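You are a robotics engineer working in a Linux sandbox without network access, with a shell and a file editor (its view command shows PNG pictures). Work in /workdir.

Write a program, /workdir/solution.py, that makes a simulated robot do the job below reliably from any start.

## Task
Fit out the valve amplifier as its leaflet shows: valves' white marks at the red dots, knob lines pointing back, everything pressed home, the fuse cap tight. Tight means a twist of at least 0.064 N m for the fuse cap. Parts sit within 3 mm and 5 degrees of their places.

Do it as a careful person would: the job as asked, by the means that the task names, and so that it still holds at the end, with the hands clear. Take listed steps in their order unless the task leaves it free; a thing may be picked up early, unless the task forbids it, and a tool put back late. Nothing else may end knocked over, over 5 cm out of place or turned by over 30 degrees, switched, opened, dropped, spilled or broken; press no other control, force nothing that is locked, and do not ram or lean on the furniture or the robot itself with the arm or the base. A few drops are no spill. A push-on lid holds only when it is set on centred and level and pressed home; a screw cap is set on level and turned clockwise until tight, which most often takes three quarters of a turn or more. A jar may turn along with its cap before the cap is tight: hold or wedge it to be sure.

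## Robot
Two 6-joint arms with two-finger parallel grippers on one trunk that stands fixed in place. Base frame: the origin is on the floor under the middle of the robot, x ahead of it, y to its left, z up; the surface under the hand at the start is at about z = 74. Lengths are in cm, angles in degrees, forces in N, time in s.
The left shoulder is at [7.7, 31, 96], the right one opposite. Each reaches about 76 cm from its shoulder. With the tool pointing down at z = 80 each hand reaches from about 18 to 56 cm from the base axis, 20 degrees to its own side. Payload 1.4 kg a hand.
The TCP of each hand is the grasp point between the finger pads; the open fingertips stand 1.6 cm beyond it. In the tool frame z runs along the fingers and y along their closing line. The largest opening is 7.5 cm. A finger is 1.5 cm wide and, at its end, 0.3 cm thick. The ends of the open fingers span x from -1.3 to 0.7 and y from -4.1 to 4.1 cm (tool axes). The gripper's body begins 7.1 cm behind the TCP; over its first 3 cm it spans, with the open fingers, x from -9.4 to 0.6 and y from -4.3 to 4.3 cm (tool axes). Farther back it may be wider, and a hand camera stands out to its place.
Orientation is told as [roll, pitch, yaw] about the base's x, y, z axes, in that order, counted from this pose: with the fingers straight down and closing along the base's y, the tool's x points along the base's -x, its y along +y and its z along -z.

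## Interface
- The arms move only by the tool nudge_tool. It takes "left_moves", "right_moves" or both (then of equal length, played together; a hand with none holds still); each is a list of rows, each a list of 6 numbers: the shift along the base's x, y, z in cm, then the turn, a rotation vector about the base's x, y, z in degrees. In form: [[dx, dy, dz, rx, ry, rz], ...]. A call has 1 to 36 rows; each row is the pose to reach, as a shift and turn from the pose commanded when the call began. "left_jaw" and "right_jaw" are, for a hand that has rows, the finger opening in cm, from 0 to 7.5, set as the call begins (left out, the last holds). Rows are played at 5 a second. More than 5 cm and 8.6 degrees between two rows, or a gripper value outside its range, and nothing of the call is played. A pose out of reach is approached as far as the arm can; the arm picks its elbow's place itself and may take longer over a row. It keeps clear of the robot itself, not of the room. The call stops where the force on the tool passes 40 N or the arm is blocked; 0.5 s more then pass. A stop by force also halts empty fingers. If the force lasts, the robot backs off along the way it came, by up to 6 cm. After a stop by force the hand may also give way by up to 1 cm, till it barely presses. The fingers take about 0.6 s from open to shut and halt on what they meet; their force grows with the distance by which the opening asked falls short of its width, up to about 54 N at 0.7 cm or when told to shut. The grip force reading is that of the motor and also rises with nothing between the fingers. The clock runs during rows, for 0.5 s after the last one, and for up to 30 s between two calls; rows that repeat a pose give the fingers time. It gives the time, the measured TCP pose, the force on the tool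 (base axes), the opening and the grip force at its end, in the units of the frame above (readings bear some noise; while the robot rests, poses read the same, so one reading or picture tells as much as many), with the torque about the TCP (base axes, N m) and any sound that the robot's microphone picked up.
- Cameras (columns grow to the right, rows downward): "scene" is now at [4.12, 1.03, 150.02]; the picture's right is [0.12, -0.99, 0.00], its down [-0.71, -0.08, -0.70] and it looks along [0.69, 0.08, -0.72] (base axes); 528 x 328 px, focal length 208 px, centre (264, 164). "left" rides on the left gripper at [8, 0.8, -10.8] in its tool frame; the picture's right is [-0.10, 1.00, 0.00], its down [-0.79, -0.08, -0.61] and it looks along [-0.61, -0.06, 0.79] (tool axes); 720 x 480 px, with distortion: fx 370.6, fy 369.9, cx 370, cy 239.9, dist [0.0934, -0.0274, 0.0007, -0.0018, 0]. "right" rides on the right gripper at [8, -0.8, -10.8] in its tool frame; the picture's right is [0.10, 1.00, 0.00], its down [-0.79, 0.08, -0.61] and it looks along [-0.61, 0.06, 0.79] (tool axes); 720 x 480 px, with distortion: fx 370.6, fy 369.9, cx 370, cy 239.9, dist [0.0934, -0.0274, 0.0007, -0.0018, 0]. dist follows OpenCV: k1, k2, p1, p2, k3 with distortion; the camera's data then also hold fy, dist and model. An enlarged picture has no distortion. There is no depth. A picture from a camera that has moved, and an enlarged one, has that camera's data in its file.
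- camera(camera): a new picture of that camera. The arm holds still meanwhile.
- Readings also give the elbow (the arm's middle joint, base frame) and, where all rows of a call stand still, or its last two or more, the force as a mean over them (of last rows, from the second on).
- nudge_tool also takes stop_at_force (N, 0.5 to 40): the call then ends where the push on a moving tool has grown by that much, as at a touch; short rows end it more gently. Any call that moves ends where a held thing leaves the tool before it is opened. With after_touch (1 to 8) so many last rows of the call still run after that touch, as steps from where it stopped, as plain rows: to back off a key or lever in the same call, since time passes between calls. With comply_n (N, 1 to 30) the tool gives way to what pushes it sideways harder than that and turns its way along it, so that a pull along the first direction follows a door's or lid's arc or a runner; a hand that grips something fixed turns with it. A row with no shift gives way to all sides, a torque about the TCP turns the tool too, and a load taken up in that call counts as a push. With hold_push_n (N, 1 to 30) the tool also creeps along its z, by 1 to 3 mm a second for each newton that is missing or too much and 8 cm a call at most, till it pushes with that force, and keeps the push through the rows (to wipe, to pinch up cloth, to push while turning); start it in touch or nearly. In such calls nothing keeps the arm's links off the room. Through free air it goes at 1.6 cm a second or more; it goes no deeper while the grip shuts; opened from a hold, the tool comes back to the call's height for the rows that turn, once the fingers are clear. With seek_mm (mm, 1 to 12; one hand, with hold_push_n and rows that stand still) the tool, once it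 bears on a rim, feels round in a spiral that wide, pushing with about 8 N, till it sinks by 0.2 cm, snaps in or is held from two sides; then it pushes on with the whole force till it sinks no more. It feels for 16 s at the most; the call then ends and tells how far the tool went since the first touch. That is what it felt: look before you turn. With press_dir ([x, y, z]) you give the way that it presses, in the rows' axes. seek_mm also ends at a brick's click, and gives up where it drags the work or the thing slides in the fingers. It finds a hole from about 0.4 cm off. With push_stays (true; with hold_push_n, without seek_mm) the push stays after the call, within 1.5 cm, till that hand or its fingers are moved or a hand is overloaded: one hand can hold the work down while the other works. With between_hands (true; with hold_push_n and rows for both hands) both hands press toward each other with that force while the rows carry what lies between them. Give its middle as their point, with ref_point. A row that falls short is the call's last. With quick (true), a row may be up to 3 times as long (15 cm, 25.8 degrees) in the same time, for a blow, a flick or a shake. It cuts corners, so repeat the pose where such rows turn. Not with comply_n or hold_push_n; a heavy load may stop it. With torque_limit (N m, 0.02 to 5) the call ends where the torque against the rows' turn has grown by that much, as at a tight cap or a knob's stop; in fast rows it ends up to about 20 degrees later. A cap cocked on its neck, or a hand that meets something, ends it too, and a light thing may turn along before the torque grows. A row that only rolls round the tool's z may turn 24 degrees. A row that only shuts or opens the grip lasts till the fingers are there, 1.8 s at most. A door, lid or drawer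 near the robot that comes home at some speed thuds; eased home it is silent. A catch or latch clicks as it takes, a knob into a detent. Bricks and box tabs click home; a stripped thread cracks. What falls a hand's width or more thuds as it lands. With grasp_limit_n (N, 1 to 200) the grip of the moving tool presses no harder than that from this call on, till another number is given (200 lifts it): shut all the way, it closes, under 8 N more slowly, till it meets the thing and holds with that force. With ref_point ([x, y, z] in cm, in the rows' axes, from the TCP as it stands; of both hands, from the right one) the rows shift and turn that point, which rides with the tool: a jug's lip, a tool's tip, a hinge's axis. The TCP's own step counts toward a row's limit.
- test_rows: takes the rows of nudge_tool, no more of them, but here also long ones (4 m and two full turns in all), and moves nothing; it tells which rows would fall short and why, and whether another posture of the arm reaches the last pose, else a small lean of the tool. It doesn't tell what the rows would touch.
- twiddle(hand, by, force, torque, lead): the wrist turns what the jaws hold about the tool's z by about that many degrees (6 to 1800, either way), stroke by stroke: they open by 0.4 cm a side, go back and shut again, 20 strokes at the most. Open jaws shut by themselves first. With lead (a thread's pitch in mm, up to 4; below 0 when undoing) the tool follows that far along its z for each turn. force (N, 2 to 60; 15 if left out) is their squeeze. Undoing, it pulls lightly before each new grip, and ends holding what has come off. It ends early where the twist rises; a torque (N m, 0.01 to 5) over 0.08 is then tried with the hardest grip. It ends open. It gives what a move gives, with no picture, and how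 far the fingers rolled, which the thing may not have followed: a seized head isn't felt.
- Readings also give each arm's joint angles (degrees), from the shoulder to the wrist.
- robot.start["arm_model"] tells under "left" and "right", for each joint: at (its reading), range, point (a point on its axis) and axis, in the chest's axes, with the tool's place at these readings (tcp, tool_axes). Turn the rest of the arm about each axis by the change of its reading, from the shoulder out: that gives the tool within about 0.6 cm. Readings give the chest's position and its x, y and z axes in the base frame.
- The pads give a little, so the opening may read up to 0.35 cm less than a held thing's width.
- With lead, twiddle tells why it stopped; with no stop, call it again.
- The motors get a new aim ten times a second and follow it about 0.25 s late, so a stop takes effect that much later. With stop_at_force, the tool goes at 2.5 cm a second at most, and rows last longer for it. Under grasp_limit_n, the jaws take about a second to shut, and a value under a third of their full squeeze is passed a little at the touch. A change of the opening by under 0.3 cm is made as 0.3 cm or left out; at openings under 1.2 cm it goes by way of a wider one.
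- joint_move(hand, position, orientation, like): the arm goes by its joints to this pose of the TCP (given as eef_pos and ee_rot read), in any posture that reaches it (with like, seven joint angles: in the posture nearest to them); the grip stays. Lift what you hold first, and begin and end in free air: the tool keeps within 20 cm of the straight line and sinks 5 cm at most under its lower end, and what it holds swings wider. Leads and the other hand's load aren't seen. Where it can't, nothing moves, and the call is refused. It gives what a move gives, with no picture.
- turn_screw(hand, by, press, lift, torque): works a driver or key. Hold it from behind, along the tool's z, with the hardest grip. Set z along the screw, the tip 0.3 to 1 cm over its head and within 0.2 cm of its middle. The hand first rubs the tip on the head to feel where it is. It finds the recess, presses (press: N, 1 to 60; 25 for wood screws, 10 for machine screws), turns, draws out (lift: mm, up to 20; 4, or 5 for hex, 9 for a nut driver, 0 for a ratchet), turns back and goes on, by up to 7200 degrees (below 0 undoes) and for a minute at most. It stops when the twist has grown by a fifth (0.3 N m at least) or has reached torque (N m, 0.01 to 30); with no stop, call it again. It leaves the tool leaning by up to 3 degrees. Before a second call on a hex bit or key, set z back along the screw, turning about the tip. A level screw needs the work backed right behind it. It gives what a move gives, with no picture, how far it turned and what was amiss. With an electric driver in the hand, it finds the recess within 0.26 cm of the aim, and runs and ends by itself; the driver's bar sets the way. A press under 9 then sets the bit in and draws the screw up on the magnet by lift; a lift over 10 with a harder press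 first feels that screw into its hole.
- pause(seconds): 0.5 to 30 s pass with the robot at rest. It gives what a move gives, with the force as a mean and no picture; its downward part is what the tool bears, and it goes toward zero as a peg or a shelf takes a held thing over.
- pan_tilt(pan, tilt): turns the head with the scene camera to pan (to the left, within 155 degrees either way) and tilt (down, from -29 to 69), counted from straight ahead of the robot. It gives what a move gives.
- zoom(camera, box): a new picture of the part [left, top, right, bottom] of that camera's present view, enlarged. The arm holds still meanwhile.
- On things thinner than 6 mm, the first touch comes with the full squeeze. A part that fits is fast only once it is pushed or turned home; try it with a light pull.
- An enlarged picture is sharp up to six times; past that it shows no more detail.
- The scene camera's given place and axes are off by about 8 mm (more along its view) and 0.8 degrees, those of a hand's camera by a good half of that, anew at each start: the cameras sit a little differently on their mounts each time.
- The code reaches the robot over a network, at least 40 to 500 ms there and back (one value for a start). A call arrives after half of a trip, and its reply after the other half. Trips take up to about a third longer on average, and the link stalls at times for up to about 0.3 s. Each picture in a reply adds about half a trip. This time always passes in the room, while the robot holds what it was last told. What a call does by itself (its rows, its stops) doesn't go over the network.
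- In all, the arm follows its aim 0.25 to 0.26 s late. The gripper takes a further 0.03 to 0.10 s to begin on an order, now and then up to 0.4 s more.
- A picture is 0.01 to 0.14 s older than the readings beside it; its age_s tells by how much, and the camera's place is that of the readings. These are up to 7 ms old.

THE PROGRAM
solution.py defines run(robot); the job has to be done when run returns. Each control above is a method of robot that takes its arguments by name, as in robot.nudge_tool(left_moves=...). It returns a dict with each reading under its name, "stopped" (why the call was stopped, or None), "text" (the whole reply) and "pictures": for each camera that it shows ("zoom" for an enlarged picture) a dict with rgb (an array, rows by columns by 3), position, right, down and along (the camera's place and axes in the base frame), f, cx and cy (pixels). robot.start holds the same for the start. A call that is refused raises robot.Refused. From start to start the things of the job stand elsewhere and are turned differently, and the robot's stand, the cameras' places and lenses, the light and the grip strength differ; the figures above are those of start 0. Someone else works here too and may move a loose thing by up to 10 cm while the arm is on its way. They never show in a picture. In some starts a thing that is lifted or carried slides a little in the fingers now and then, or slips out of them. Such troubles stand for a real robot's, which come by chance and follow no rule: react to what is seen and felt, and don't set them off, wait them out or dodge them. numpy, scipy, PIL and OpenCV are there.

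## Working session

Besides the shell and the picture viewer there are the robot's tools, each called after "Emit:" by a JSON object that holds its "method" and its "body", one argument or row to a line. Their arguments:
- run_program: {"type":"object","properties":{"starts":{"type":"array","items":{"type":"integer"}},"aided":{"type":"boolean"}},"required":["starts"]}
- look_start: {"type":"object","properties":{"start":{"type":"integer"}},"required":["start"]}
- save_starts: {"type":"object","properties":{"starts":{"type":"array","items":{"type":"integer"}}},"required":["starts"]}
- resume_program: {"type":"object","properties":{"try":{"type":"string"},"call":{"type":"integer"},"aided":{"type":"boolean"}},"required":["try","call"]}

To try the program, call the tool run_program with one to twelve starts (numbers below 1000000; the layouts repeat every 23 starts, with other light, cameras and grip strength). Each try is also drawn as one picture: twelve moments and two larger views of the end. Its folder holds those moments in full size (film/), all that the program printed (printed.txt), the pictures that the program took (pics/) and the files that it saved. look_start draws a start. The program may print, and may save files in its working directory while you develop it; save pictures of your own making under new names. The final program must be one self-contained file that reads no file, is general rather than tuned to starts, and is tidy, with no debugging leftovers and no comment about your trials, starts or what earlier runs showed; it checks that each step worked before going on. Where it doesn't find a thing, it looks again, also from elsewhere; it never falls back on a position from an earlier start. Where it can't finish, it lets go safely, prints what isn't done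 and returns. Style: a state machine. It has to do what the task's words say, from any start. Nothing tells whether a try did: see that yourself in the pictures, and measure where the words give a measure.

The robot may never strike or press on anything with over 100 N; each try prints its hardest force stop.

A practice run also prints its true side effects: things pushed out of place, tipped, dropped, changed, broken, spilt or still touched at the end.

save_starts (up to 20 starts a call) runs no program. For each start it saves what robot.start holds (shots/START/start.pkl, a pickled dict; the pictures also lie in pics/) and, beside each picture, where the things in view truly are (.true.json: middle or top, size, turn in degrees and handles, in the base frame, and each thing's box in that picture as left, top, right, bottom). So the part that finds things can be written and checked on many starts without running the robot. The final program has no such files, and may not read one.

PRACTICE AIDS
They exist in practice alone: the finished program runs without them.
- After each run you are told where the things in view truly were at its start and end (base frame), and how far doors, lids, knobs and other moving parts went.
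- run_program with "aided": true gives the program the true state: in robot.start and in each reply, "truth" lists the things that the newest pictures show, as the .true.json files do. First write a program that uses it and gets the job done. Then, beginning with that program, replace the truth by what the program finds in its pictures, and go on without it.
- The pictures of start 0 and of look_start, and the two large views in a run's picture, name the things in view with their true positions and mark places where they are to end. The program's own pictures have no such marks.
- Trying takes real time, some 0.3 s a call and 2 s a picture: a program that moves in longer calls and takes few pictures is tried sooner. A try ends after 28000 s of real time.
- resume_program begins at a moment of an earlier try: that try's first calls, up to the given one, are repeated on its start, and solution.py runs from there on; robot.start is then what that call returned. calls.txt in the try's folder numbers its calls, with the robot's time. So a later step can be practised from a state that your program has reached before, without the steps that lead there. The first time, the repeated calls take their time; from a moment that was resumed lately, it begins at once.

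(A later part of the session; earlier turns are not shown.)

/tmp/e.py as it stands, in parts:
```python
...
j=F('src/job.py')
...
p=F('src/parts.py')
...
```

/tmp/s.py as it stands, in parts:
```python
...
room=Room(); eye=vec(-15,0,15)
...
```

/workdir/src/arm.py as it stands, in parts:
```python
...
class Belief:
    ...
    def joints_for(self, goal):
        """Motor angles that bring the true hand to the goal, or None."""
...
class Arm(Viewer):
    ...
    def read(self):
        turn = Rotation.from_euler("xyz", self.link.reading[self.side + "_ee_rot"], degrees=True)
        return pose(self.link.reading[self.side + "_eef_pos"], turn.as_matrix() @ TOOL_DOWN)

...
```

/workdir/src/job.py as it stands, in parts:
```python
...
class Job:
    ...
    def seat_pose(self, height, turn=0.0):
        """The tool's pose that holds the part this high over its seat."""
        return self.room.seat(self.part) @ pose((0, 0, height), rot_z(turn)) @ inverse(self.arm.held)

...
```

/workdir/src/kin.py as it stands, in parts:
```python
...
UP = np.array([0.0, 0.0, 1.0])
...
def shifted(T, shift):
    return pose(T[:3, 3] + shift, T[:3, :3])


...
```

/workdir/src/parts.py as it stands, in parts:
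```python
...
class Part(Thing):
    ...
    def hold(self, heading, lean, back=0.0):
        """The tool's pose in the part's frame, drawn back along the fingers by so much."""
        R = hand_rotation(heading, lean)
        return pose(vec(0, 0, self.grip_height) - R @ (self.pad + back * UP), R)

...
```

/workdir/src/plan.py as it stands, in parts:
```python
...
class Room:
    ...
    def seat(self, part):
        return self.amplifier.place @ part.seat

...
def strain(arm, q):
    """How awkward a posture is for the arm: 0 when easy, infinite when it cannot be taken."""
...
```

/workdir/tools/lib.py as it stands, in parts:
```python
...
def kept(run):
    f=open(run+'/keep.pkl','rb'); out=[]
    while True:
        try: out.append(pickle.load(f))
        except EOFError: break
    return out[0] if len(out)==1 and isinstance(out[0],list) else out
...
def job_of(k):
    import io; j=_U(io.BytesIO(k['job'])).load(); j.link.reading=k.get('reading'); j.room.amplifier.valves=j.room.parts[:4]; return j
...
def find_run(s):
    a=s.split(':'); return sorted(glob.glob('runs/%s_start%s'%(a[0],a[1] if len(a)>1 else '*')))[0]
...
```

Emit:
{"method": "run_program", "body": {
  "starts": [132,134,135,137,138,139,140,141,142,143,144,145],
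  "aided": true
}}

```text
start 132: the program ran to its end; ended at 656 s after 492 calls; force stops 0; side effects: none; picture: runs/054_start132/film.png
truly, at the start (base frame, cm): small driver valve middle [49.1, -23.1, 79.0], turned -50.0 degrees; black output valve middle [49.8, -16.0, 79.9], turned -65.0 degrees; black output valve middle [56.3, -23.7, 79.9], turned -135.0 degrees; red rectifier valve middle [56.9, -16.6, 79.6], turned -115.0 degrees; valve shield middle [68.9, 21.1, 78.8], turned -89.0 degrees; fuse cap middle [41.2, 16.2, 75.1], turned -72.0 degrees; large knob middle [35.1, 12.5, 74.9], turned -14.0 degrees; small knob middle [35.6, -19.5, 74.9], turned -159.0 degrees; white d key middle [50.7, 49.8, 74.8], turned -92.0 degrees; white high c key middle [50.7, 44.4, 74.8], turned -91.0 degrees; black key middle [48.2, 34.0, 75.3], turned -89.0 degrees; white f key middle [50.7, 39.0, 74.8], turned -91.0 degrees; white a key middle [50.7, 55.2, 74.8], turned -92.0 degrees; fuse block middle [53.4, 25.0, 74.8], turned -81.0 degrees; black key middle [60.0, 34.0, 75.3], turned -88.0 degrees
truly, at the end (base frame, cm): black output valve middle [53.8, -1.1, 84.9], turned -90.0 degrees; black output valve middle [53.8, 4.7, 84.9], turned -90.0 degrees; red rectifier valve middle [53.8, -6.9, 84.6], turned -90.0 degrees; valve shield middle [53.8, 10.8, 84.0], turned -93.0 degrees; fuse cap middle [48.0, -6.5, 81.6], turned -121.0 degrees; large knob middle [48.0, 2.0, 80.4], turned -89.0 degrees; small knob middle [48.0, 8.2, 80.4], turned -90.0 degrees; black key middle [48.2, 34.0, 75.3], turned -89.0 degrees; white f key middle [50.7, 39.0, 74.8], turned -91.0 degrees; white high c key middle [50.7, 44.4, 74.8], turned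 -91.0 degrees; white d key middle [50.7, 49.8, 74.8], turned -92.0 degrees; white a key middle [50.7, 55.2, 74.8], turned -92.0 degrees; fuse block middle [53.2, 25.1, 74.8], turned -81.0 degrees; valve block middle [52.8, -19.8, 75.0], turned -95.0 degrees; black key middle [60.0, 34.0, 75.3], turned -88.0 degrees
All parts are fitted.

start 134: the program ran to its end; ended at 771 s after 570 calls; force stops 0; side effects: none; picture: runs/054_start134/film.png
truly, at the start (base frame, cm): small driver valve middle [44.1, -23.2, 79.0], turned -65.0 degrees; black output valve middle [46.6, -16.4, 79.9], turned -80.0 degrees; black output valve middle [50.9, -25.7, 79.9], turned -150.0 degrees; red rectifier valve middle [53.4, -18.9, 79.6], turned -130.0 degrees; valve shield middle [67.4, 17.4, 78.8], turned -87.0 degrees; fuse cap middle [52.3, 29.1, 75.1], turned -105.0 degrees; large knob middle [36.3, 13.3, 74.9], turned -73.0 degrees; small knob middle [36.0, -32.7, 74.9], turned -95.0 degrees; black key middle [48.2, 34.0, 75.3], turned -89.0 degrees; white high c key middle [50.7, 44.4, 74.8], turned -91.0 degrees; white d key middle [50.7, 49.8, 74.8], turned -92.0 degrees; white f key middle [50.7, 39.0, 74.8], turned -91.0 degrees; white a key middle [50.7, 55.2, 74.8], turned -92.0 degrees; black key middle [60.0, 34.0, 75.3], turned -88.0 degrees; fuse block middle [58.0, 24.9, 74.8], turned -109.0 degrees; valve block middle [48.7, -21.1, 75.0], turned -110.0 degrees
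truly, at the end (base frame, cm): black output valve middle [53.8, -1.1, 84.9], turned -90.0 degrees; black output valve middle [53.8, 4.7, 84.9], turned -90.0 degrees; red rectifier valve middle [53.8, -6.9, 84.6], turned -90.0 degrees; valve shield middle [53.8, 10.8, 84.0], turned -98.0 degrees; fuse cap middle [48.0, -6.5, 81.6], turned -113.0 degrees; large knob middle [48.0, 2.0, 80.4], turned -89.0 degrees; small knob middle [48.0, 8.2, 80.4], turned -90.0 degrees; black key middle [48.2, 34.0, 75.3], turned -89.0 degrees; white f key middle [50.7, 39.0, 74.8], turned -91.0 degrees; white high c key middle [50.7, 44.4, 74.8], turned -91.0 degrees; white d key middle [50.7, 49.8, 74.8], turned -92.0 degrees; white a key middle [50.7, 55.2, 74.8], turned -92.0 degrees; valve block middle [48.6, -21.1, 75.0], turned -110.0 degrees; black key middle [60.0, 34.0, 75.3], turned -88.0 degrees; fuse block middle [58.0, 24.9, 74.8], turned -109.0 degrees
fuse cap: it is not where it was
All parts are fitted.

start 135: the program ran to its end; ended at 735 s after 544 calls; force stops 0; side effects: none; picture: runs/054_start135/film.png
truly, at the start (base frame, cm): small driver valve middle [39.4, -25.1, 79.0], turned -42.0 degrees; black output valve middle [39.0, -17.9, 79.9], turned -57.0 degrees; black output valve middle [46.6, -24.8, 79.9], turned -127.0 degrees; red rectifier valve middle [46.2, -17.6, 79.6], turned -107.0 degrees; valve shield middle [65.5, 25.3, 78.8], turned -76.0 degrees; fuse cap middle [41.9, 20.7, 75.1], turned -76.0 degrees; large knob middle [47.1, 21.0, 74.9], turned -78.0 degrees; small knob middle [41.6, -32.8, 74.9], turned -85.0 degrees; black key middle [48.2, 34.0, 75.3], turned -89.0 degrees; white high c key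 middle [50.7, 44.4, 74.8], turned -91.0 degrees; white d key middle [50.7, 49.8, 74.8], turned -92.0 degrees; white f key middle [50.7, 39.0, 74.8], turned -91.0 degrees; white a key middle [50.7, 55.2, 74.8], turned -92.0 degrees; valve block middle [42.8, -21.3, 75.0], turned -87.0 degrees; black key middle [60.0, 34.0, 75.3], turned -88.0 degrees; fuse block middle [56.5, 25.9, 74.8], turned -58.0 degrees
truly, at the end (base frame, cm): black output valve middle [53.8, -1.1, 84.9], turned -90.0 degrees; black output valve middle [53.8, 4.7, 84.9], turned -90.0 degrees; red rectifier valve middle [53.8, -6.9, 84.6], turned -90.0 degrees; valve shield middle [53.8, 10.8, 84.0], turned -93.0 degrees; fuse cap middle [48.0, -6.5, 81.6], turned -96.0 degrees; large knob middle [48.0, 2.0, 80.4], turned -90.0 degrees; small knob middle [48.0, 8.2, 80.4], turned -90.0 degrees; black key middle [48.2, 34.0, 75.3], turned -89.0 degrees; white f key middle [50.7, 39.0, 74.8], turned -91.0 degrees; white high c key middle [50.7, 44.4, 74.8], turned -91.0 degrees; white d key middle [50.7, 49.8, 74.8], turned -92.0 degrees; valve block middle [42.6, -21.4, 75.0], turned -87.0 degrees; white a key middle [50.7, 55.2, 74.8], turned -92.0 degrees; black key middle [60.0, 34.0, 75.3], turned -88.0 degrees; fuse block middle [56.4, 25.7, 74.8], turned -58.0 degrees
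All parts are fitted.

start 137: the program ran to its end; ended at 877 s after 541 calls; force stops 0; side effects: none; picture: runs/054_start137/film.png
truly, at the start (base frame, cm): glass fuse middle [43.0, 23.1, 76.0], turned -112.0 degrees; small driver valve middle [43.6, -23.1, 79.0], turned -50.0 degrees; black output valve middle [44.3, -15.9, 79.9], turned -65.0 degrees; black output valve middle [50.8, -23.8, 79.9], turned -135.0 degrees; red rectifier valve middle [51.4, -16.6, 79.6], turned -115.0 degrees; valve shield middle [66.4, 23.4, 78.8], turned -63.0 degrees; fuse cap middle [53.0, 17.9, 75.1], turned -94.0 degrees; large knob middle [36.0, 14.1, 74.9], turned -70.0 degrees; small knob middle [61.6, -29.0, 74.9], turned -155.0 degrees; black key middle [48.2, 34.0, 75.3], turned -89.0 degrees; white high c key middle [50.7, 44.4, 74.8], turned -91.0 degrees; white d key middle [50.7, 49.8, 74.8], turned -92.0 degrees; white f key middle [50.7, 39.0, 74.8], turned -91.0 degrees; white a key middle [50.7, 55.2, 74.8], turned -92.0 degrees; fuse block middle [43.0, 23.1, 74.8], turned -112.0 degrees; black key middle [60.0, 34.0, 75.3], turned -88.0 degrees
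truly, at the end (base frame, cm): black output valve middle [53.8, -1.1, 84.9], turned -90.0 degrees; black output valve middle [53.8, 4.7, 84.9], turned -90.0 degrees; red rectifier valve middle [53.8, -6.9, 84.6], turned -90.0 degrees; valve shield middle [53.8, 10.8, 84.0], turned -74.0 degrees; fuse cap middle [48.0, -6.5, 81.6], turned -42.0 degrees; large knob middle [48.0, 2.0, 80.4], turned -90.0 degrees; small knob middle [48.0, 8.2, 80.4], turned -90.0 degrees; black key middle [48.2, 34.0, 75.3], turned -89.0 degrees; white f key middle [50.7, 39.0, 74.8], turned -91.0 degrees; white high c key middle [50.7, 44.4, 74.8], turned -91.0 degrees; white d key middle [50.7, 49.8, 74.8], turned -92.0 degrees; fuse block middle [42.9, 23.1, 74.8], turned -112.0 degrees; white a key middle [50.7, 55.2, 74.8], turned -92.0 degrees; valve block middle [47.4, -19.8, 75.0], turned -95.0 degrees; black key middle [60.0, 34.0, 75.3], turned -88.0 degrees
All parts are fitted.

start 138: the program ran to its end; ended at 824 s after 555 calls; force stops 0; side effects: none; picture: runs/054_start138/film.png
truly, at the start (base frame, cm): small driver valve middle [44.7, -25.1, 79.0], turned -37.0 degrees; black output valve middle [43.7, -18.0, 79.9], turned -52.0 degrees; black output valve middle [51.8, -24.2, 79.9], turned -122.0 degrees; red rectifier valve middle [50.8, -17.0, 79.6], turned -102.0 degrees; valve shield middle [62.6, 26.3, 78.8], turned -112.0 degrees; fuse cap middle [41.5, 24.3, 75.1], turned -111.0 degrees; large knob middle [36.9, 15.9, 74.9], turned -51.0 degrees; small knob middle [57.2, -35.2, 74.9], turned -96.0 degrees; black key middle [48.2, 34.0, 75.3], turned -89.0 degrees; white high c key middle [50.7, 44.4, 74.8], turned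 -91.0 degrees; white d key middle [50.7, 49.8, 74.8], turned -92.0 degrees; white f key middle [50.7, 39.0, 74.8], turned -91.0 degrees; white a key middle [50.7, 55.2, 74.8], turned -92.0 degrees; black key middle [60.0, 34.0, 75.3], turned -88.0 degrees; fuse block middle [54.7, 24.8, 74.8], turned -90.0 degrees; valve block middle [47.8, -21.1, 75.0], turned -82.0 degrees
truly, at the end (base frame, cm): black output valve middle [53.8, -1.1, 84.9], turned -90.0 degrees; black output valve middle [53.8, 4.7, 84.9], turned -90.0 degrees; red rectifier valve middle [53.8, -6.9, 84.6], turned -90.0 degrees; valve shield middle [53.8, 10.8, 84.0], turned -125.0 degrees; fuse cap middle [48.0, -6.5, 81.6], turned -116.0 degrees; large knob middle [48.0, 2.0, 80.4], turned -90.0 degrees; small knob middle [48.0, 8.2, 80.4], turned -90.0 degrees; black key middle [48.2, 34.0, 75.3], turned -89.0 degrees; white f key middle [50.7, 39.0, 74.8], turned -91.0 degrees; white high c key middle [50.7, 44.4, 74.8], turned -91.0 degrees; white d key middle [50.7, 49.8, 74.8], turned -92.0 degrees; white a key middle [50.7, 55.2, 74.8], turned -92.0 degrees; valve block middle [47.6, -21.1, 75.0], turned -82.0 degrees; fuse block middle [54.5, 24.8, 74.8], turned -90.0 degrees; black key middle [60.0, 34.0, 75.3], turned -88.0 degrees
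All parts are fitted.

start 139: the program ran to its end; ended at 902 s after 591 calls; force stops 0; side effects: none; picture: runs/054_start139/film.png
truly, at the start (base frame, cm): glass fuse middle [51.3, 20.5, 76.0], turned -62.0 degrees; small driver valve middle [50.2, -24.6, 79.0], turned -49.0 degrees; black output valve middle [50.8, -17.4, 79.9], turned -64.0 degrees; black output valve middle [57.4, -25.1, 79.9], turned -134.0 degrees; red rectifier valve middle [57.9, -17.9, 79.6], turned -114.0 degrees; valve shield middle [61.9, 21.6, 78.8], turned -117.0 degrees; fuse cap middle [41.7, 20.7, 75.1], turned -99.0 degrees; large knob middle [39.9, 15.9, 74.9], turned -57.0 degrees; small knob middle [41.2, -31.3, 74.9], turned -162.0 degrees; fuse block middle [51.3, 20.5, 74.8], turned -62.0 degrees; valve amplifier middle [54.0, 2.0, 79.7], turned -90.0 degrees; black key middle [48.2, 34.0, 75.3], turned -89.0 degrees; white f key middle [50.7, 39.0, 74.8], turned -91.0 degrees; black key middle [60.0, 34.0, 75.3], turned -88.0 degrees
truly, at the end (base frame, cm): black output valve middle [53.8, -1.1, 84.9], turned -90.0 degrees; black output valve middle [53.8, 4.7, 84.9], turned -90.0 degrees; red rectifier valve middle [53.8, -6.9, 84.6], turned -90.0 degrees; valve shield middle [53.8, 10.8, 84.0], turned -113.0 degrees; fuse cap middle [48.0, -6.5, 81.6], turned -114.0 degrees; large knob middle [48.0, 2.0, 80.4], turned -90.0 degrees; small knob middle [48.0, 8.2, 80.4], turned -90.0 degrees; black key middle [48.2, 34.0, 75.3], turned -89.0 degrees; white high c key middle [50.7, 44.4, 74.8], turned -91.0 degrees; white d key middle [50.7, 49.8, 74.8], turned -92.0 degrees; white f key middle [50.7, 39.0, 74.8], turned -91.0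 degrees; white a key middle [50.7, 55.2, 74.8], turned -92.0 degrees; valve block middle [53.9, -21.2, 75.0], turned -95.0 degrees; fuse block middle [51.4, 20.6, 74.8], turned -62.0 degrees; black key middle [60.0, 34.0, 75.3], turned -88.0 degrees
small knob: it is not where it was
All parts are fitted.

start 140: the program ran to its end; ended at 809 s after 556 calls; force stops 0; side effects: none; picture: runs/054_start140/film.png
truly, at the start (base frame, cm): small driver valve middle [46.5, -26.2, 79.0], turned -31.0 degrees; black output valve middle [44.8, -19.2, 79.9], turned -46.0 degrees; black output valve middle [53.5, -24.4, 79.9], turned -116.0 degrees; red rectifier valve middle [51.8, -17.4, 79.6], turned -96.0 degrees; valve shield middle [63.8, 21.8, 78.8], turned -102.0 degrees; fuse cap middle [37.4, 20.3, 75.1], turned -62.0 degrees; large knob middle [49.3, 20.7, 74.9], turned -29.0 degrees; small knob middle [56.8, -34.0, 74.9], turned -163.0 degrees; valve amplifier middle [54.0, 2.0, 79.7], turned -90.0 degrees; fuse block middle [56.9, 21.5, 74.8], turned -117.0 degrees; black key middle [48.2, 34.0, 75.3], turned -89.0 degrees; valve block middle [49.1, -21.8, 75.0], turned -76.0 degrees
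truly, at the end (base frame, cm): black output valve middle [53.8, -1.1, 84.9], turned -90.0 degrees; black output valve middle [53.8, 4.7, 84.9], turned -90.0 degrees; red rectifier valve middle [53.8, -6.9, 84.6], turned -90.0 degrees; valve shield middle [53.8, 10.8, 84.0], turned -109.0 degrees; fuse cap middle [48.0, -6.5, 81.6], turned -112.0 degrees; large knob middle [48.0, 2.0, 80.4], turned -91.0 degrees; small knob middle [48.0, 8.2, 80.4], turned -90.0 degrees; black key middle [48.2, 34.0, 75.3], turned -89.0 degrees; white f key middle [50.7, 39.0, 74.8], turned -91.0 degrees; white high c key middle [50.7, 44.4, 74.8], turned -91.0 degrees; white d key middle [50.7, 49.8, 74.8], turned -92.0 degrees; white a key middle [50.7, 55.2, 74.8], turned -92.0 degrees; valve block middle [49.0, -21.8, 75.0], turned -76.0 degrees; black key middle [60.0, 34.0, 75.3], turned -88.0 degrees; fuse block middle [56.8, 21.6, 74.8], turned -117.0 degrees
All parts are fitted.

start 141: the program ran to its end; ended at 730 s after 475 calls; force stops 1, the hardest at 40 N; side effects: none; picture: runs/054_start141/film.png
truly, at the start (base frame, cm): small driver valve middle [45.4, -24.7, 79.0], turned -53.0 degrees; black output valve middle [46.4, -17.5, 79.9], turned -68.0 degrees; black output valve middle [52.6, -25.6, 79.9], turned -138.0 degrees; red rectifier valve middle [53.5, -18.5, 79.6], turned -118.0 degrees; valve shield middle [61.5, 25.5, 78.8], turned -95.0 degrees; fuse cap middle [55.1, 27.5, 75.1], turned -61.0 degrees; large knob middle [43.8, 20.9, 74.9], turned -38.0 degrees; small knob middle [49.6, -35.7, 74.9], turned -164.0 degrees; black key middle [48.2, 34.0, 75.3], turned -89.0 degrees; white high c key middle [50.7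, 44.4, 74.8], turned -91.0 degrees; white d key middle [50.7, 49.8, 74.8], turned -92.0 degrees; white f key middle [50.7, 39.0, 74.8], turned -91.0 degrees; white a key middle [50.7, 55.2, 74.8], turned -92.0 degrees; black key middle [60.0, 34.0, 75.3], turned -88.0 degrees; valve block middle [49.5, -21.6, 75.0], turned -98.0 degrees; fuse block middle [54.0, 21.7, 74.8], turned -86.0 degrees
truly, at the end (base frame, cm): small driver valve middle [45.4, -24.7, 79.0], turned -52.0 degrees; black output valve middle [53.8, -1.1, 84.9], turned -90.0 degrees; black output valve middle [53.8, 4.7, 84.9], turned -90.0 degrees; red rectifier valve middle [53.8, -6.9, 84.6], turned -90.0 degrees; valve shield middle [61.5, 25.5, 78.8], turned -95.0 degrees; fuse cap middle [55.1, 27.5, 75.1], turned -61.0 degrees; large knob middle [43.8, 20.9, 74.9], turned -38.0 degrees; small knob middle [49.6, -35.7, 74.9], turned -164.0 degrees; black key middle [48.2, 34.0, 75.3], turned -89.0 degrees; white f key middle [50.7, 39.0, 74.8], turned -91.0 degrees; white high c key middle [50.7, 44.4, 74.8], turned -91.0 degrees; white d key middle [50.7, 49.8, 74.8], turned -92.0 degrees; white a key middle [50.7, 55.2, 74.8], turned -92.0 degrees; valve block middle [49.4, -21.6, 75.0], turned -97.0 degrees; black key middle [60.0, 34.0, 75.3], turned -88.0 degrees; fuse block middle [54.0, 21.7, 74.8], turned -86.0 degrees
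output L: a pose is out of reach
output L: its stripe is not to be seen
output L: its stripe is not to be seen
output L: its stripe is not to be seen
output L: its stripe is not to be seen
output L: its stripe is not to be seen
output L: its stripe is not to be seen
Not fitted: output L, driver, shield, fuse, fuse cap, small knob, large knob

start 142: the program ran to its end; ended at 711 s after 539 calls; force stops 0; side effects: none; picture: runs/054_start142/film.png
truly, at the start (base frame, cm): small driver valve middle [52.9, -26.5, 79.0], turned -36.0 degrees; black output valve middle [51.8, -19.4, 79.9], turned -51.0 degrees; black output valve middle [60.0, -25.4, 79.9], turned -121.0 degrees; red rectifier valve middle [58.9, -18.3, 79.6], turned -101.0 degrees; valve shield middle [62.4, 21.6, 78.8], turned -106.0 degrees; fuse cap middle [35.5, 20.9, 75.1], turned -111.0 degrees; large knob middle [41.4, 12.5, 74.9], turned -23.0 degrees; small knob middle [42.7, -26.0, 74.9], turned -137.0 degrees; valve amplifier middle [54.0, 2.0, 79.7], turned -90.0 degrees; black key middle [48.2, 34.0, 75.3], turned -89.0 degrees; fuse block middle [55.3, 26.6, 74.8], turned -67.0 degrees; white f key middle [50.7, 39.0, 74.8], turned -91.0 degrees; black key middle [60.0, 34.0, 75.3], turned -88.0 degrees; white high c key middle [50.7, 44.4, 74.8], turned -91.0 degrees
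truly, at the end (base frame, cm): glass fuse middle [48.0, -6.5, 80.8], turned -74.0 degrees; black output valve middle [53.8, -1.1, 84.9], turned -90.0 degrees; black output valve middle [53.8, 4.7, 84.9], turned -90.0 degrees; red rectifier valve middle [53.8, -6.9, 84.6], turned -90.0 degrees; valve shield middle [53.8, 10.8, 84.0], turned -100.0 degrees; fuse cap middle [48.0, -6.5, 81.6], turned -161.0 degrees; large knob middle [48.0, 2.0, 80.4], turned -90.0 degrees; small knob middle [48.0, 8.2, 80.4], turned -90.0 degrees; black key middle [48.2, 34.0, 75.3], turned -89.0 degrees; white f key middle [50.7, 39.0, 74.8], turned -91.0 degrees; white high c key middle [50.7, 44.4, 74.8], turned -91.0 degrees; white d key middle [50.7, 49.8, 74.8], turned -92.0 degrees; white a key middle [50.7, 55.2, 74.8], turned -92.0 degrees; fuse block middle [55.2, 26.4, 74.8], turned -67.0 degrees; black key middle [60.0, 34.0, 75.3], turned -88.0 degrees; valve block middle [55.8, -22.4, 75.0], turned -81.0 degrees
All parts are fitted.

start 143: the program ran to its end; ended at 805 s after 552 calls; force stops 0; side effects: none; picture: runs/054_start143/film.png
truly, at the start (base frame, cm): small driver valve middle [47.3, -26.0, 79.0], turned -49.0 degrees; black output valve middle [47.8, -18.8, 79.9], turned -64.0 degrees; black output valve middle [54.5, -26.5, 79.9], turned -134.0 degrees; red rectifier valve middle [55.0, -19.3, 79.6], turned -114.0 degrees; valve shield middle [68.3, 20.1, 78.8], turned -76.0 degrees; large knob middle [36.3, 10.3, 74.9], turned -39.0 degrees; small knob middle [57.4, -34.3, 74.9], turned -157.0 degrees; black key middle [48.2, 34.0, 75.3], turned -89.0 degrees; white high c key middle [50.7, 44.4, 74.8], turned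 -91.0 degrees; white d key middle [50.7, 49.8, 74.8], turned -92.0 degrees; white f key middle [50.7, 39.0, 74.8], turned -91.0 degrees; white a key middle [50.7, 55.2, 74.8], turned -92.0 degrees; black key middle [60.0, 34.0, 75.3], turned -88.0 degrees; fuse block middle [53.6, 21.3, 74.8], turned -94.0 degrees; valve block middle [51.2, -22.7, 75.0], turned -94.0 degrees
truly, at the end (base frame, cm): black output valve middle [53.8, -1.1, 84.9], turned -90.0 degrees; black output valve middle [53.8, 4.7, 84.9], turned -90.0 degrees; red rectifier valve middle [53.8, -6.9, 84.6], turned -90.0 degrees; valve shield middle [53.8, 10.8, 84.0], turned -70.0 degrees; fuse cap middle [48.0, -6.5, 81.6], turned -103.0 degrees; large knob middle [48.0, 2.0, 80.4], turned -89.0 degrees; small knob middle [48.0, 8.2, 80.4], turned -90.0 degrees; black key middle [48.2, 34.0, 75.3], turned -89.0 degrees; white f key middle [50.7, 39.0, 74.8], turned -91.0 degrees; white high c key middle [50.7, 44.4, 74.8], turned -91.0 degrees; white d key middle [50.7, 49.8, 74.8], turned -92.0 degrees; white a key middle [50.7, 55.2, 74.8], turned -92.0 degrees; valve block middle [51.0, -22.7, 75.0], turned -95.0 degrees; black key middle [60.0, 34.0, 75.3], turned -88.0 degrees; fuse block middle [53.6, 21.2, 74.8], turned -94.0 degrees
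All parts are fitted.

start 144: the program ran to its end; ended at 836 s after 567 calls; force stops 0; side effects: none; picture: runs/054_start144/film.png
truly, at the start (base frame, cm): small driver valve middle [48.1, -26.2, 79.0], turned -46.0 degrees; black output valve middle [48.2, -19.0, 79.9], turned -61.0 degrees; black output valve middle [55.3, -26.3, 79.9], turned -131.0 degrees; red rectifier valve middle [55.4, -19.1, 79.6], turned -111.0 degrees; valve shield middle [63.0, 22.0, 78.8], turned -56.0 degrees; fuse cap middle [43.0, 20.0, 75.1], turned -118.0 degrees; large knob middle [36.0, 17.2, 74.9], turned -48.0 degrees; small knob middle [36.0, -23.1, 74.9], turned -107.0 degrees; black key middle [48.2, 34.0, 75.3], turned -89.0 degrees; white f key middle [50.7, 39.0, 74.8], turned -91.0 degrees; white high c key middle [50.7, 44.4, 74.8], turned -91.0 degrees; white d key middle [50.7, 49.8, 74.8], turned -92.0 degrees; white a key middle [50.7, 55.2, 74.8], turned -92.0 degrees; black key middle [60.0, 34.0, 75.3], turned -88.0 degrees; fuse block middle [52.0, 20.1, 74.8], turned -88.0 degrees; valve block middle [51.7, -22.6, 75.0], turned -91.0 degrees
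truly, at the end (base frame, cm): black output valve middle [53.8, -1.1, 84.9], turned -90.0 degrees; black output valve middle [53.8, 4.7, 84.9], turned -90.0 degrees; red rectifier valve middle [53.8, -6.9, 84.6], turned -90.0 degrees; valve shield middle [53.8, 10.8, 84.0], turned -43.0 degrees; fuse cap middle [48.0, -6.5, 81.6], turned -119.0 degrees; large knob middle [48.0, 2.0, 80.4], turned -89.0 degrees; small knob middle [48.0, 8.2, 80.4], turned -90.0 degrees; black key middle [48.2, 34.0, 75.3], turned -89.0 degrees; white f key middle [50.7, 39.0, 74.8], turned -91.0 degrees; white high c key middle [50.7, 44.4, 74.8], turned -91.0 degrees; white d key middle [50.7, 49.8, 74.8], turned -92.0 degrees; white a key middle [50.7, 55.2, 74.8], turned -92.0 degrees; valve block middle [51.6, -22.6, 75.0], turned -91.0 degrees; fuse block middle [51.9, 20.1, 74.8], turned -88.0 degrees; black key middle [60.0, 34.0, 75.3], turned -88.0 degrees
All parts are fitted.

start 145: the program ran to its end; ended at 932 s after 600 calls; force stops 0; side effects: none; picture: runs/054_start145/film.png
truly, at the start (base frame, cm): small driver valve middle [49.7, -24.4, 79.0], turned -33.0 degrees; black output valve middle [48.2, -17.4, 79.9], turned -48.0 degrees; black output valve middle [56.7, -22.9, 79.9], turned -118.0 degrees; red rectifier valve middle [55.3, -15.9, 79.6], turned -98.0 degrees; valve shield middle [62.3, 22.7, 78.8], turned -126.0 degrees; fuse cap middle [48.4, 21.3, 75.1], turned -113.0 degrees; large knob middle [42.6, 21.0, 74.9], turned -16.0 degrees; small knob middle [38.4, -28.9, 74.9], turned -125.0 degrees; white d key middle [50.7, 49.8, 74.8], turned -92.0 degrees; white high c key middle [50.7, 44.4, 74.8], turned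 -91.0 degrees; black key middle [48.2, 34.0, 75.3], turned -89.0 degrees; white f key middle [50.7, 39.0, 74.8], turned -91.0 degrees; white a key middle [50.7, 55.2, 74.8], turned -92.0 degrees; black key middle [60.0, 34.0, 75.3], turned -88.0 degrees; fuse block middle [54.8, 21.0, 74.8], turned -92.0 degrees
truly, at the end (base frame, cm): black output valve middle [53.8, -1.1, 84.9], turned -90.0 degrees; black output valve middle [53.8, 4.7, 84.9], turned -90.0 degrees; red rectifier valve middle [53.8, -6.9, 84.6], turned -90.0 degrees; valve shield middle [53.8, 10.8, 84.0], turned -121.0 degrees; fuse cap middle [48.0, -6.5, 81.6], turned -118.0 degrees; large knob middle [48.0, 2.0, 80.4], turned -89.0 degrees; small knob middle [48.0, 8.2, 80.4], turned -90.0 degrees; black key middle [48.2, 34.0, 75.3], turned -89.0 degrees; white f key middle [50.7, 39.0, 74.8], turned -91.0 degrees; white high c key middle [50.7, 44.4, 74.8], turned -91.0 degrees; white d key middle [50.7, 49.8, 74.8], turned -92.0 degrees; white a key middle [50.7, 55.2, 74.8], turned -92.0 degrees; valve block middle [52.3, -20.2, 75.0], turned -78.0 degrees; black key middle [60.0, 34.0, 75.3], turned -88.0 degrees; fuse block middle [54.8, 21.2, 74.8], turned -91.0 degrees
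All parts are fitted.
```

```bash
cd /workdir; python3 tools/sum.py 054; n=$(grep -n "TROUBLE" runs/054_start141/log.txt | head -1 | cut -d: -f1); sed -n "$((n-32)),$((n+22))p" runs/054_start141/log.txt | cut -c1-250 | grep -v measure
```

```text
054_start132 looks 0  | fuse cap ins1 | cap 9 0.01 0.01 0.43 0.36
054_start134 looks 0  | rectifier insp1 | cap 11 0.09 0.03 0.37 0.35
     #238 slid shield 1.00 [0.08, -0.07, 0.6, -0.64, -0.99, 0.0]
     #240 held shield 0.73 [0.03, -0.06, 0.68, -0.45, -0.29, 0.0]
     #331 TROUBLE reach fuse cap Trouble('it is not where it was')
054_start135 looks 0  | driver insp1 | cap 12 0.03 0.16 0.28 0.38
054_start137 looks 0  | rectifier insp1 | fuse cap ins1 | cap 10 0.02 0.11 0.35 0.38
054_start138 looks 0  | rectifier pr1 | driver insp1 | fuse cap ins1 | cap 12 0.05 0.0 0.35 0.38
054_start139 looks 0  | rectifier pr1 insp1 | cap 13 0.04 0.04 0.36 0.34
     #498 TROUBLE reach small knob Trouble('it is not where it was')
054_start140 looks 0  | driver insp1 | shield ins2 | cap 9 0.03 -0.01 0.35 0.33
054_start141 looks 0  | rectifier insp1 | output L insp48 | cap 0 
     #159 TROUBLE release output L Trouble('a pose is out of reach')
     #171 TROUBLE inspect output L Trouble('its stripe is not to be seen')
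     #220 TROUBLE inspect output L Trouble('its stripe is not to be seen')
     #269 TROUBLE inspect output L Trouble('its stripe is not to be seen')
     #326 TROUBLE inspect output L Trouble('its stripe is not to be seen')
     #377 TROUBLE inspect output L Trouble('its stripe is not to be seen')
     #432 TROUBLE inspect output L Trouble('its stripe is not to be seen')
054_start142 looks 0  | driver pr1 insp1 | cap 9 0.01 -0.01 0.47 0.5
054_start143 looks 0  | rectifier ins1 pr1 | cap 12 0.04 0.1 0.38 0.36
054_start144 looks 0  | cap 14 0.31 0.17 0.31 0.31
054_start145 looks 0  | driver insp1 | fuse cap ins1 | cap 12 0.04 0.08 0.37 0.27
[132] align output L t=182 cpu=33 
   #133 nudge4 t=186 off=[-0.21  0.02  1.86 -0.26  0.73  0.09] tr=[-0.24  0.56 -0.33 -0.72  0.58 -0.4 ] Fz=-1 Mz=-0.02 o=3.71/35.0 T(53.7, 4.7, 86.7)/0/1 
   #134 nudge1 t=187 off=[ 0.29  0.26  2.09  0.14 -0.38 -0.14] tr=[-0.22  0.28  0.02 -0.33  0.56 -0.27] Fz=0 Mz=0.03 o=3.71/34.6 T(54.1, 4.9, 86.9)/0/0 
   #135 nudge1 t=188 off=[-0.05 -0.07  1.93 -0.55  0.32 -0.16] tr=[-0.17  0.3  -0.09 -0.11  0.41 -0.21] Fz=-0 Mz=0.0 o=3.71/34.5 T(53.8, 4.6, 86.7)/0/1 
   #136 nudge1 t=189 off=[-0.03  0.02  2.06 -0.48  0.32 -0.1 ] tr=[-0.17  0.13  0.41 -0.87 -0.19 -0.17] Fz=-1 Mz=0.02 o=3.71/34.3 T(53.9, 4.7, 86.9)/0/1 
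  #137 sight amplifier 0.70/217 dtool=[ 0.07 -0.05  0.02 -0.07 -0.08  0.01]  off=[ 0.05 -0.04  2.08 -0.55  0.24 -0.09] 0.4s
  #138 held output L 0.83/0 dheld=[ 0.04  0.02 -0.02  0.22  0.04  0.43] off=[ 0.08 -0.02  2.06 -0.33  0.28  0.34]
   #139 nudge1 t=193 off=[0.09 0.13 2.05 0.22 0.36 0.1 ] tr=[-0.1   0.06  0.4  -0.66  0.11  0.18] Fz=0 Mz=0.0 o=3.71/33.7 T(53.8, 4.8, 86.8)/0/1 
   #140 nudge1 t=194 off=[-0.34 -0.12  1.91 -0.47  1.15  0.07] tr=[-0.19  0.01  0.5  -0.99  0.26  0.01] Fz=-0 Mz=0.05 o=3.71/34.6 T(53.5, 4.5, 86.7)/0/2 
   #141 nudge1 t=194 off=[ 0.12  0.04  2.    0.    0.15 -0.1 ] tr=[-0.09  0.08 -0.03 -0.61  0.4   0.11] Fz=-2 Mz=0.0 o=3.71/35.1 T(53.9, 4.7, 86.8)/-1/1 
  #142 sight amplifier 0.67/224 dtool=[ 0.01 -0.02 -0.01 -0.04  0.02 -0.06]  off=[ 0.12  0.01  1.99 -0.03  0.16 -0.16] 0.4s
   #143 nudge1 t=196 off=[-0.09  0.02  1.93 -0.09  0.57 -0.05] tr=[-0.13  0.07  0.03 -0.21 -0.19 -0.01] Fz=-1 Mz=0.0 o=3.71/34.6 T(53.8, 4.6, 86.8)/-1/1 
   #144 nudge1 t=197 off=[-0.07  0.06  1.97 -0.17  0.36 -0.1 ] tr=[-0.21  0.06  0.02 -0.55  0.08 -0.04] Fz=-1 Mz=0.07 o=3.71/34.6 T(53.8, 4.6, 86.8)/-1/1 
   #145 nudge1 t=198 off=[ 0.22  0.1   1.97 -0.03 -0.12  0.05] tr=[-0.05  0.02 -0.18 -0.02  0.35  0.11] Fz=1 Mz=0.02 o=3.71/35.2 T(54.0, 4.7, 86.8)/0/1 
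  #146 sight amplifier 0.67/221 dtool=[ 0.02 -0.05 -0.05 -0.02  0.05 -0.08]  off=[ 0.24  0.05  1.92 -0.05 -0.07 -0.03] 0.4s
   #147 nudge1 t=199 off=[-0.12 -0.14  1.8  -0.38  0.73 -0.  ] tr=[-0.04  0.06 -0.12 -0.39 -0.2   0.24] Fz=-1 Mz=0.01 o=3.71/34.5 T(53.7, 4.6, 86.6)/0/1 
   #148 nudge1 t=200 off=[-0.03  0.02  1.81 -0.03  0.64  0.14] tr=[ 0.    0.01 -0.07 -0.62  0.11  0.24] Fz=0 Mz=0.0 o=3.71/34.5 T(53.8, 4.7, 86.6)/0/1 
   #149 nudge1 t=201 off=[ 0.07  0.03  1.87 -0.04  0.32 -0.04] tr=[-0.04 -0.   -0.02 -0.68  0.03  0.12] Fz=-1 Mz=-0.03 o=3.71/34.8 T(53.9, 4.7, 86.7)/0/1 
  #150 sight amplifier 0.71/234 dtool=[ 0.   -0.02 -0.02 -0.07  0.01  0.  ]  off=[ 0.07  0.    1.85 -0.11  0.34 -0.04] 0.4s
[150] insert output L t=201 cpu=37 
   #151 nudge6 t=204 off=[ 0.11 -0.02  1.07 -0.38  0.63 -0.13] tr=[ 0.01  0.8   0.07 -0.14 -0.    0.05] Fz=-1 Mz=-0.05 o=3.71/34.9 T(53.9, 4.8, 86.0)/0/1 
   #152 nudge4 t=206 off=[-0.41  0.15 -0.09 -0.13  1.37  0.65] tr=[-0.12  4.64  3.24  8.11 -3.22  0.14] Fz=12 Mz=0.1 o=3.71/35.1 T(53.9, 4.7, 85.4)/0/1 
  #153 height 0.51 read -0.09 at 14.0 N T(53.9, 4.7, 85.4)/0/1
   #154 nudge7 t=208 off=[-0.03  0.16  0.47 -0.    0.36  0.43] tr=[ 0.03  0.42  0.03  0.47 -0.59  0.19] Fz=1 Mz=0.01 o=3.71/34.6 T(53.9, 4.7, 85.4)/0/1 
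   #155 nudge2 t=210 off=[ 0.01  0.13  0.52 -0.07  0.27  0.46] tr=[ 0.01  0.04 -0.01  0.05 -0.07  0.12] Fz=1 Mz=0.04 o=3.71/34.9 T(53.9, 4.7, 85.4)/0/1 
[155] press output L t=210 cpu=37 
   #156 nudge6 t=212 off=[-0.1   0.11 -0.14 -0.14  0.56  0.38] tr=[ 0.08  9.52  5.87 14.73 -7.04  0.57] Fz=4 Mz=0.02 o=3.71/34.1 T(53.8, 4.7, 84.9)/0/0 stopped in row 6 (right hand): the force on the tool passed its limit at 40 N (the readings are fr
   #157 joint0 t=212 off=[-0.11  0.09 -0.06 -0.21  0.45  0.32] tr=[-0.05  0.1  -0.03 -0.05 -0.17 -0.03] Fz=-0 Mz=0.05 o=3.71/34.4 T(53.8, 4.7, 84.9)/0/0 
   #158 nudge2 t=214 off=[-0.08  0.05 -0.04 -0.21  0.45  0.22] tr=[ 0.04 -0.01  0.08 -0.09 -0.04 -0.05] Fz=0 Mz=0.01 o=3.71/34.7 T(53.8, 4.7, 84.9)/0/0 
   #159 nudge2 t=215 off=[-0.07  0.04 -0.04 -0.21  0.45  0.22] tr=[ 0.02 -0.   -0.    0.01  0.01  0.01] Fz=0 Mz=0.04 o=3.71/34.9 T(53.8, 4.7, 84.9)/0/0 
[159] release output L t=215 cpu=37 
   #160 nudge4 t=216 off=[-0.07  0.04 -0.04 -0.21  0.45  0.22] tr=[ 0.02 -0.   -0.    0.01  0.01  0.01] Fz=-0 Mz=0.01 o=4.61/0.2 T(53.8, 4.7, 84.9)/0/0 
TROUBLE release output L Trouble('a pose is out of reach')
[160] recover output L t=216 cpu=37 
   #161 joint0 t=217 p=[55.28  5.44 86.22] tr=[ 0.02 -0.   -0.    0.01  0.01  0.01] Fz=-0 Mz=0.02 o=4.61/0.1 T(53.8, 4.7, 84.9)/0/0 
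   #162 joint0 t=218 p=[55.28  5.44 86.22] tr=[0. 0. 0. 0. 0. 0.] Fz=-1 Mz=0.01 o=4.61/0.1 T(53.8, 4.7, 84.9)/0/0 
   #163 nudge4 t=220 p=[55.28  5.44 86.22] tr=[0. 0. 0. 0. 0. 0.] Fz=-0 Mz=0.02 o=5.18/0.0 T(53.8, 4.7, 84.9)/0/0 
   #164 nudge10 t=222 p=[50.19  5.83 91.38] tr=[ 0.06 -0.94  0.2   0.54  0.05  0.11] Fz=0 Mz=0.03 o=5.18/0.0 T(53.8, 4.7, 84.9)/0/0 
[164] survey output L t=222 cpu=37 
   #165 nudge22 t=228 p=[ 26.71 -40.89  99.2 ] tr=[-0.17 -0.27  0.13  0.24 -0.3  -0.22] Fz=1 Mz=0.03 o=5.18/0.1 T(53.8, -1.1, 84.9)/0/0 
   #166 pan_t0 t=229 p=[ 26.71 -40.89  99.2 ] tr=[-0.17 -0.27  0.13  0.24 -0.3  -0.22] Fz=1 Mz=-0.03 o=5.18/0.1 T(53.8, -1.1, 84.9)/0/0 
  #168 outlook scene eye=[  4.65   0.85 148.4 ]
[171] search output L t=229 cpu=40 
```

```bash
cd /workdir && grep "approach" runs/054_start141/log.txt | cut -c1-120; cat > /tmp/a.py <<'E'
exec(open('/workdir/tools/lib.py').read())
run=find_run('054:141'); K=kept(run)
k=[k for k in K if k['kind']=='sight' and k['ns'][-1]==150][0]; j=job_of(k); arm=j.arm; p=j.part
print(arm.kinematics.limits.T, arm.kinematics.crank, arm.belief.state)
for name,T in (('plan',j.room.seat(p)@p.hold(j.plan.seat_heading,j.plan.lean)),('real',j.seat_pose(0))):
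    for h in (0,3,5.45,6,6.8,8): q=arm.belief.joints_for(shifted(T,UP*h)); print(name,h,q,strain(arm,q))
E
python3 /tmp/a.py; sed -n 60,149p src/kin.py
```

```text
[30] approach rectifier t=34 cpu=13 ('right', 30, 20, 20, 0.8, None)
[71] approach output R t=91 cpu=20 ('right', 35, 0, 0, 1.3, None)
[118] approach output L t=158 cpu=29 ('right', 45, 0, 0, 3.0, None)
[[-148.  -88.    2.  -88.    2. -118.]
 [ 173.  118.  175.   88.  178.  118.]] 13.756859615252353 [ 0.37  0.63 -0.59  3.53  1.62  0.29 -0.14 -0.05 -0.14 -0.11  2.3   0.74 -0.12 -0.23 -0.07  0.06 -0.05  0.2  -0.   -0.16  0.13 -0.1   0.    0.    0.    0.  ]
plan 0 [ 41.84  50.56  64.36  24.89 116.96  32.69] 0.7102675347914889
plan 3 [ 41.84  49.22  59.87  30.72 116.94  32.7 ] 0.7879688369194578
plan 5.45 [ 41.84  48.79  55.07  35.95 116.94  32.7 ] 0.9117834477323774
plan 6 [ 41.84  48.8   53.81  37.2  116.95  32.7 ] 0.9550312498650806
plan 6.8 [ 41.84  48.88  51.85  39.08 116.95  32.7 ] 1.03622376189446
plan 8 [ 41.84  49.22  48.55  42.05 116.96  32.69] 1.2291237844160878
real 0 [ 42.31  52.7   60.26  28.66 118.67  32.47] 0.8185859677305288
real 3 [ 42.31  51.59  55.41  34.62 118.66  32.48] 0.9390399957385929
real 5.45 [ 42.31  51.47  50.11  40.04 118.68  32.47] 1.1650605959895433
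real 6 [ 42.3   51.57  48.7   41.36 118.68  32.46] 1.2562818094561687
real 6.8 [ 42.3   51.8   46.46  43.36 118.69  32.46] 1.4499309060214542
real 8 None inf

def inverse(T):
    return pose(-T[:3, :3].T @ T[:3, 3], T[:3, :3].T)


def apply(T, points):
    return np.asarray(points, float) @ T[:3, :3].T + T[:3, 3]


def shifted(T, shift):
    return pose(T[:3, 3] + shift, T[:3, :3])


def difference(goal, start):
    """Shift and turn (base axes) that lead from one pose to another."""
    return np.r_[goal[:3, 3] - start[:3, 3], rotvec(goal[:3, :3] @ start[:3, :3].T)]


def stepped(T, step):
    return pose(T[:3, 3] + step[:3], rot(step[3:]) @ T[:3, :3])


def bearing(direction):
    return math.degrees(math.atan2(direction[1], direction[0]))


def hand_rotation(heading, lean):
    """Jaws level, the camera behind the fingers looking toward heading, fingers leaning that way."""
    return rot_z(heading) @ rot_y(-lean) @ TOOL_DOWN


# -------------------------------------------------------------- kinematics

class Kinematics:
    """Closed-form model of one arm, with its lengths taken from the robot's arm model."""

    def __init__(self, model, chest):
        keep = [0, 1, 3, 4, 5, 6]
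        point = np.array(model["point"], float)[keep] + chest
        axis = np.array(model["axis"], float)[keep]
        at = np.array(model["at"], float)[keep]
        self.limits = np.array(model["range"], float)[keep]
        self.foot = vec(point[0, 0], point[0, 1], point[1, 2])
        self.side = float(np.sign(axis[0, 2]))
        self.offset = np.linalg.norm(point[1, :2] - point[0, :2])
        self.upper = np.linalg.norm(point[2] - point[1])
        fore = point[3] - point[2]
        self.fore = np.linalg.norm(fore)
        self.crank = at[1] + at[2] - math.degrees(math.atan2(np.hypot(*fore[:2]), fore[2]))
        self.wrist = np.linalg.norm(np.cross(point[4] - point[3], axis[4]))
        centre = point[4] - axis[4] * np.dot(point[4] - point[3], axis[4])
        self.reach = np.array(model["tool_axes"], float) @ (np.array(model["tcp"]) + chest - centre)
        self.reach[1] = 0.0

    def frames(self, q):
        """Points and axes of the six joints, and the tool's pose."""
        plane = rot_z(self.side * q[0])
        across, up = plane[:, 1], UP
        shoulder = self.foot + self.offset * plane[:, 0]
        elbow = shoulder + self.upper * (plane @ rot_y(q[1]))[:, 2]
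        wrist = elbow + self.fore * (plane @ rot_y(q[1] + q[2] - self.crank))[:, 2]
        link = plane @ rot_y(q[1] + q[2] + q[3])
        centre = wrist + self.wrist * link[:, 2]
        R = link @ rot_x(self.side * (q[4] - 90.0)) @ rot_z(q[5] * self.side)
        points = np.array([self.foot, shoulder, elbow, wrist, centre, centre])
        axes = np.array([self.side * up, across, across, across, self.side * link[:, 0], self.side * R[:, 2]])
        return points, axes, pose(centre + R @ self.reach, R)

    def solve(self, T):
        """Joint angles (elbow up) for a tool pose, or None where it is out of reach."""
        R = T[:3, :3]
        centre = T[:3, 3] - R @ self.reach - self.foot
        heading = bearing(centre)
        local = rot_z(-heading) @ R
        swing = -math.degrees(math.asin(np.clip(local[1, 2], -1, 1)))
        pitch = math.degrees(math.atan2(local[0, 2], local[2, 2])) % 360.0
        last = (rot_y(pitch) @ rot_x(swing)).T @ local
        roll = math.degrees(math.atan2(last[1, 0], last[0, 0]))
        out = math.hypot(centre[0], centre[1]) - self.offset - self.wrist * math.sin(math.radians(pitch))
        high = centre[2] - self.wrist * math.cos(math.radians(pitch))
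        span = math.hypot(out, high)
        cosine = (span ** 2 - self.upper ** 2 - self.fore ** 2) / (2 * self.upper * self.fore)
        if abs(cosine) > 1:
            return None
        bend = math.acos(cosine)
        lift = math.degrees(math.atan2(out, high) - math.atan2(self.fore * math.sin(bend),
                                                               self.upper + self.fore * cosine))
        elbow = math.degrees(bend) + self.crank
        return vec(self.side * heading, lift, elbow, pitch - lift - elbow, 90 + self.side * swing,
                   self.side * roll)
```

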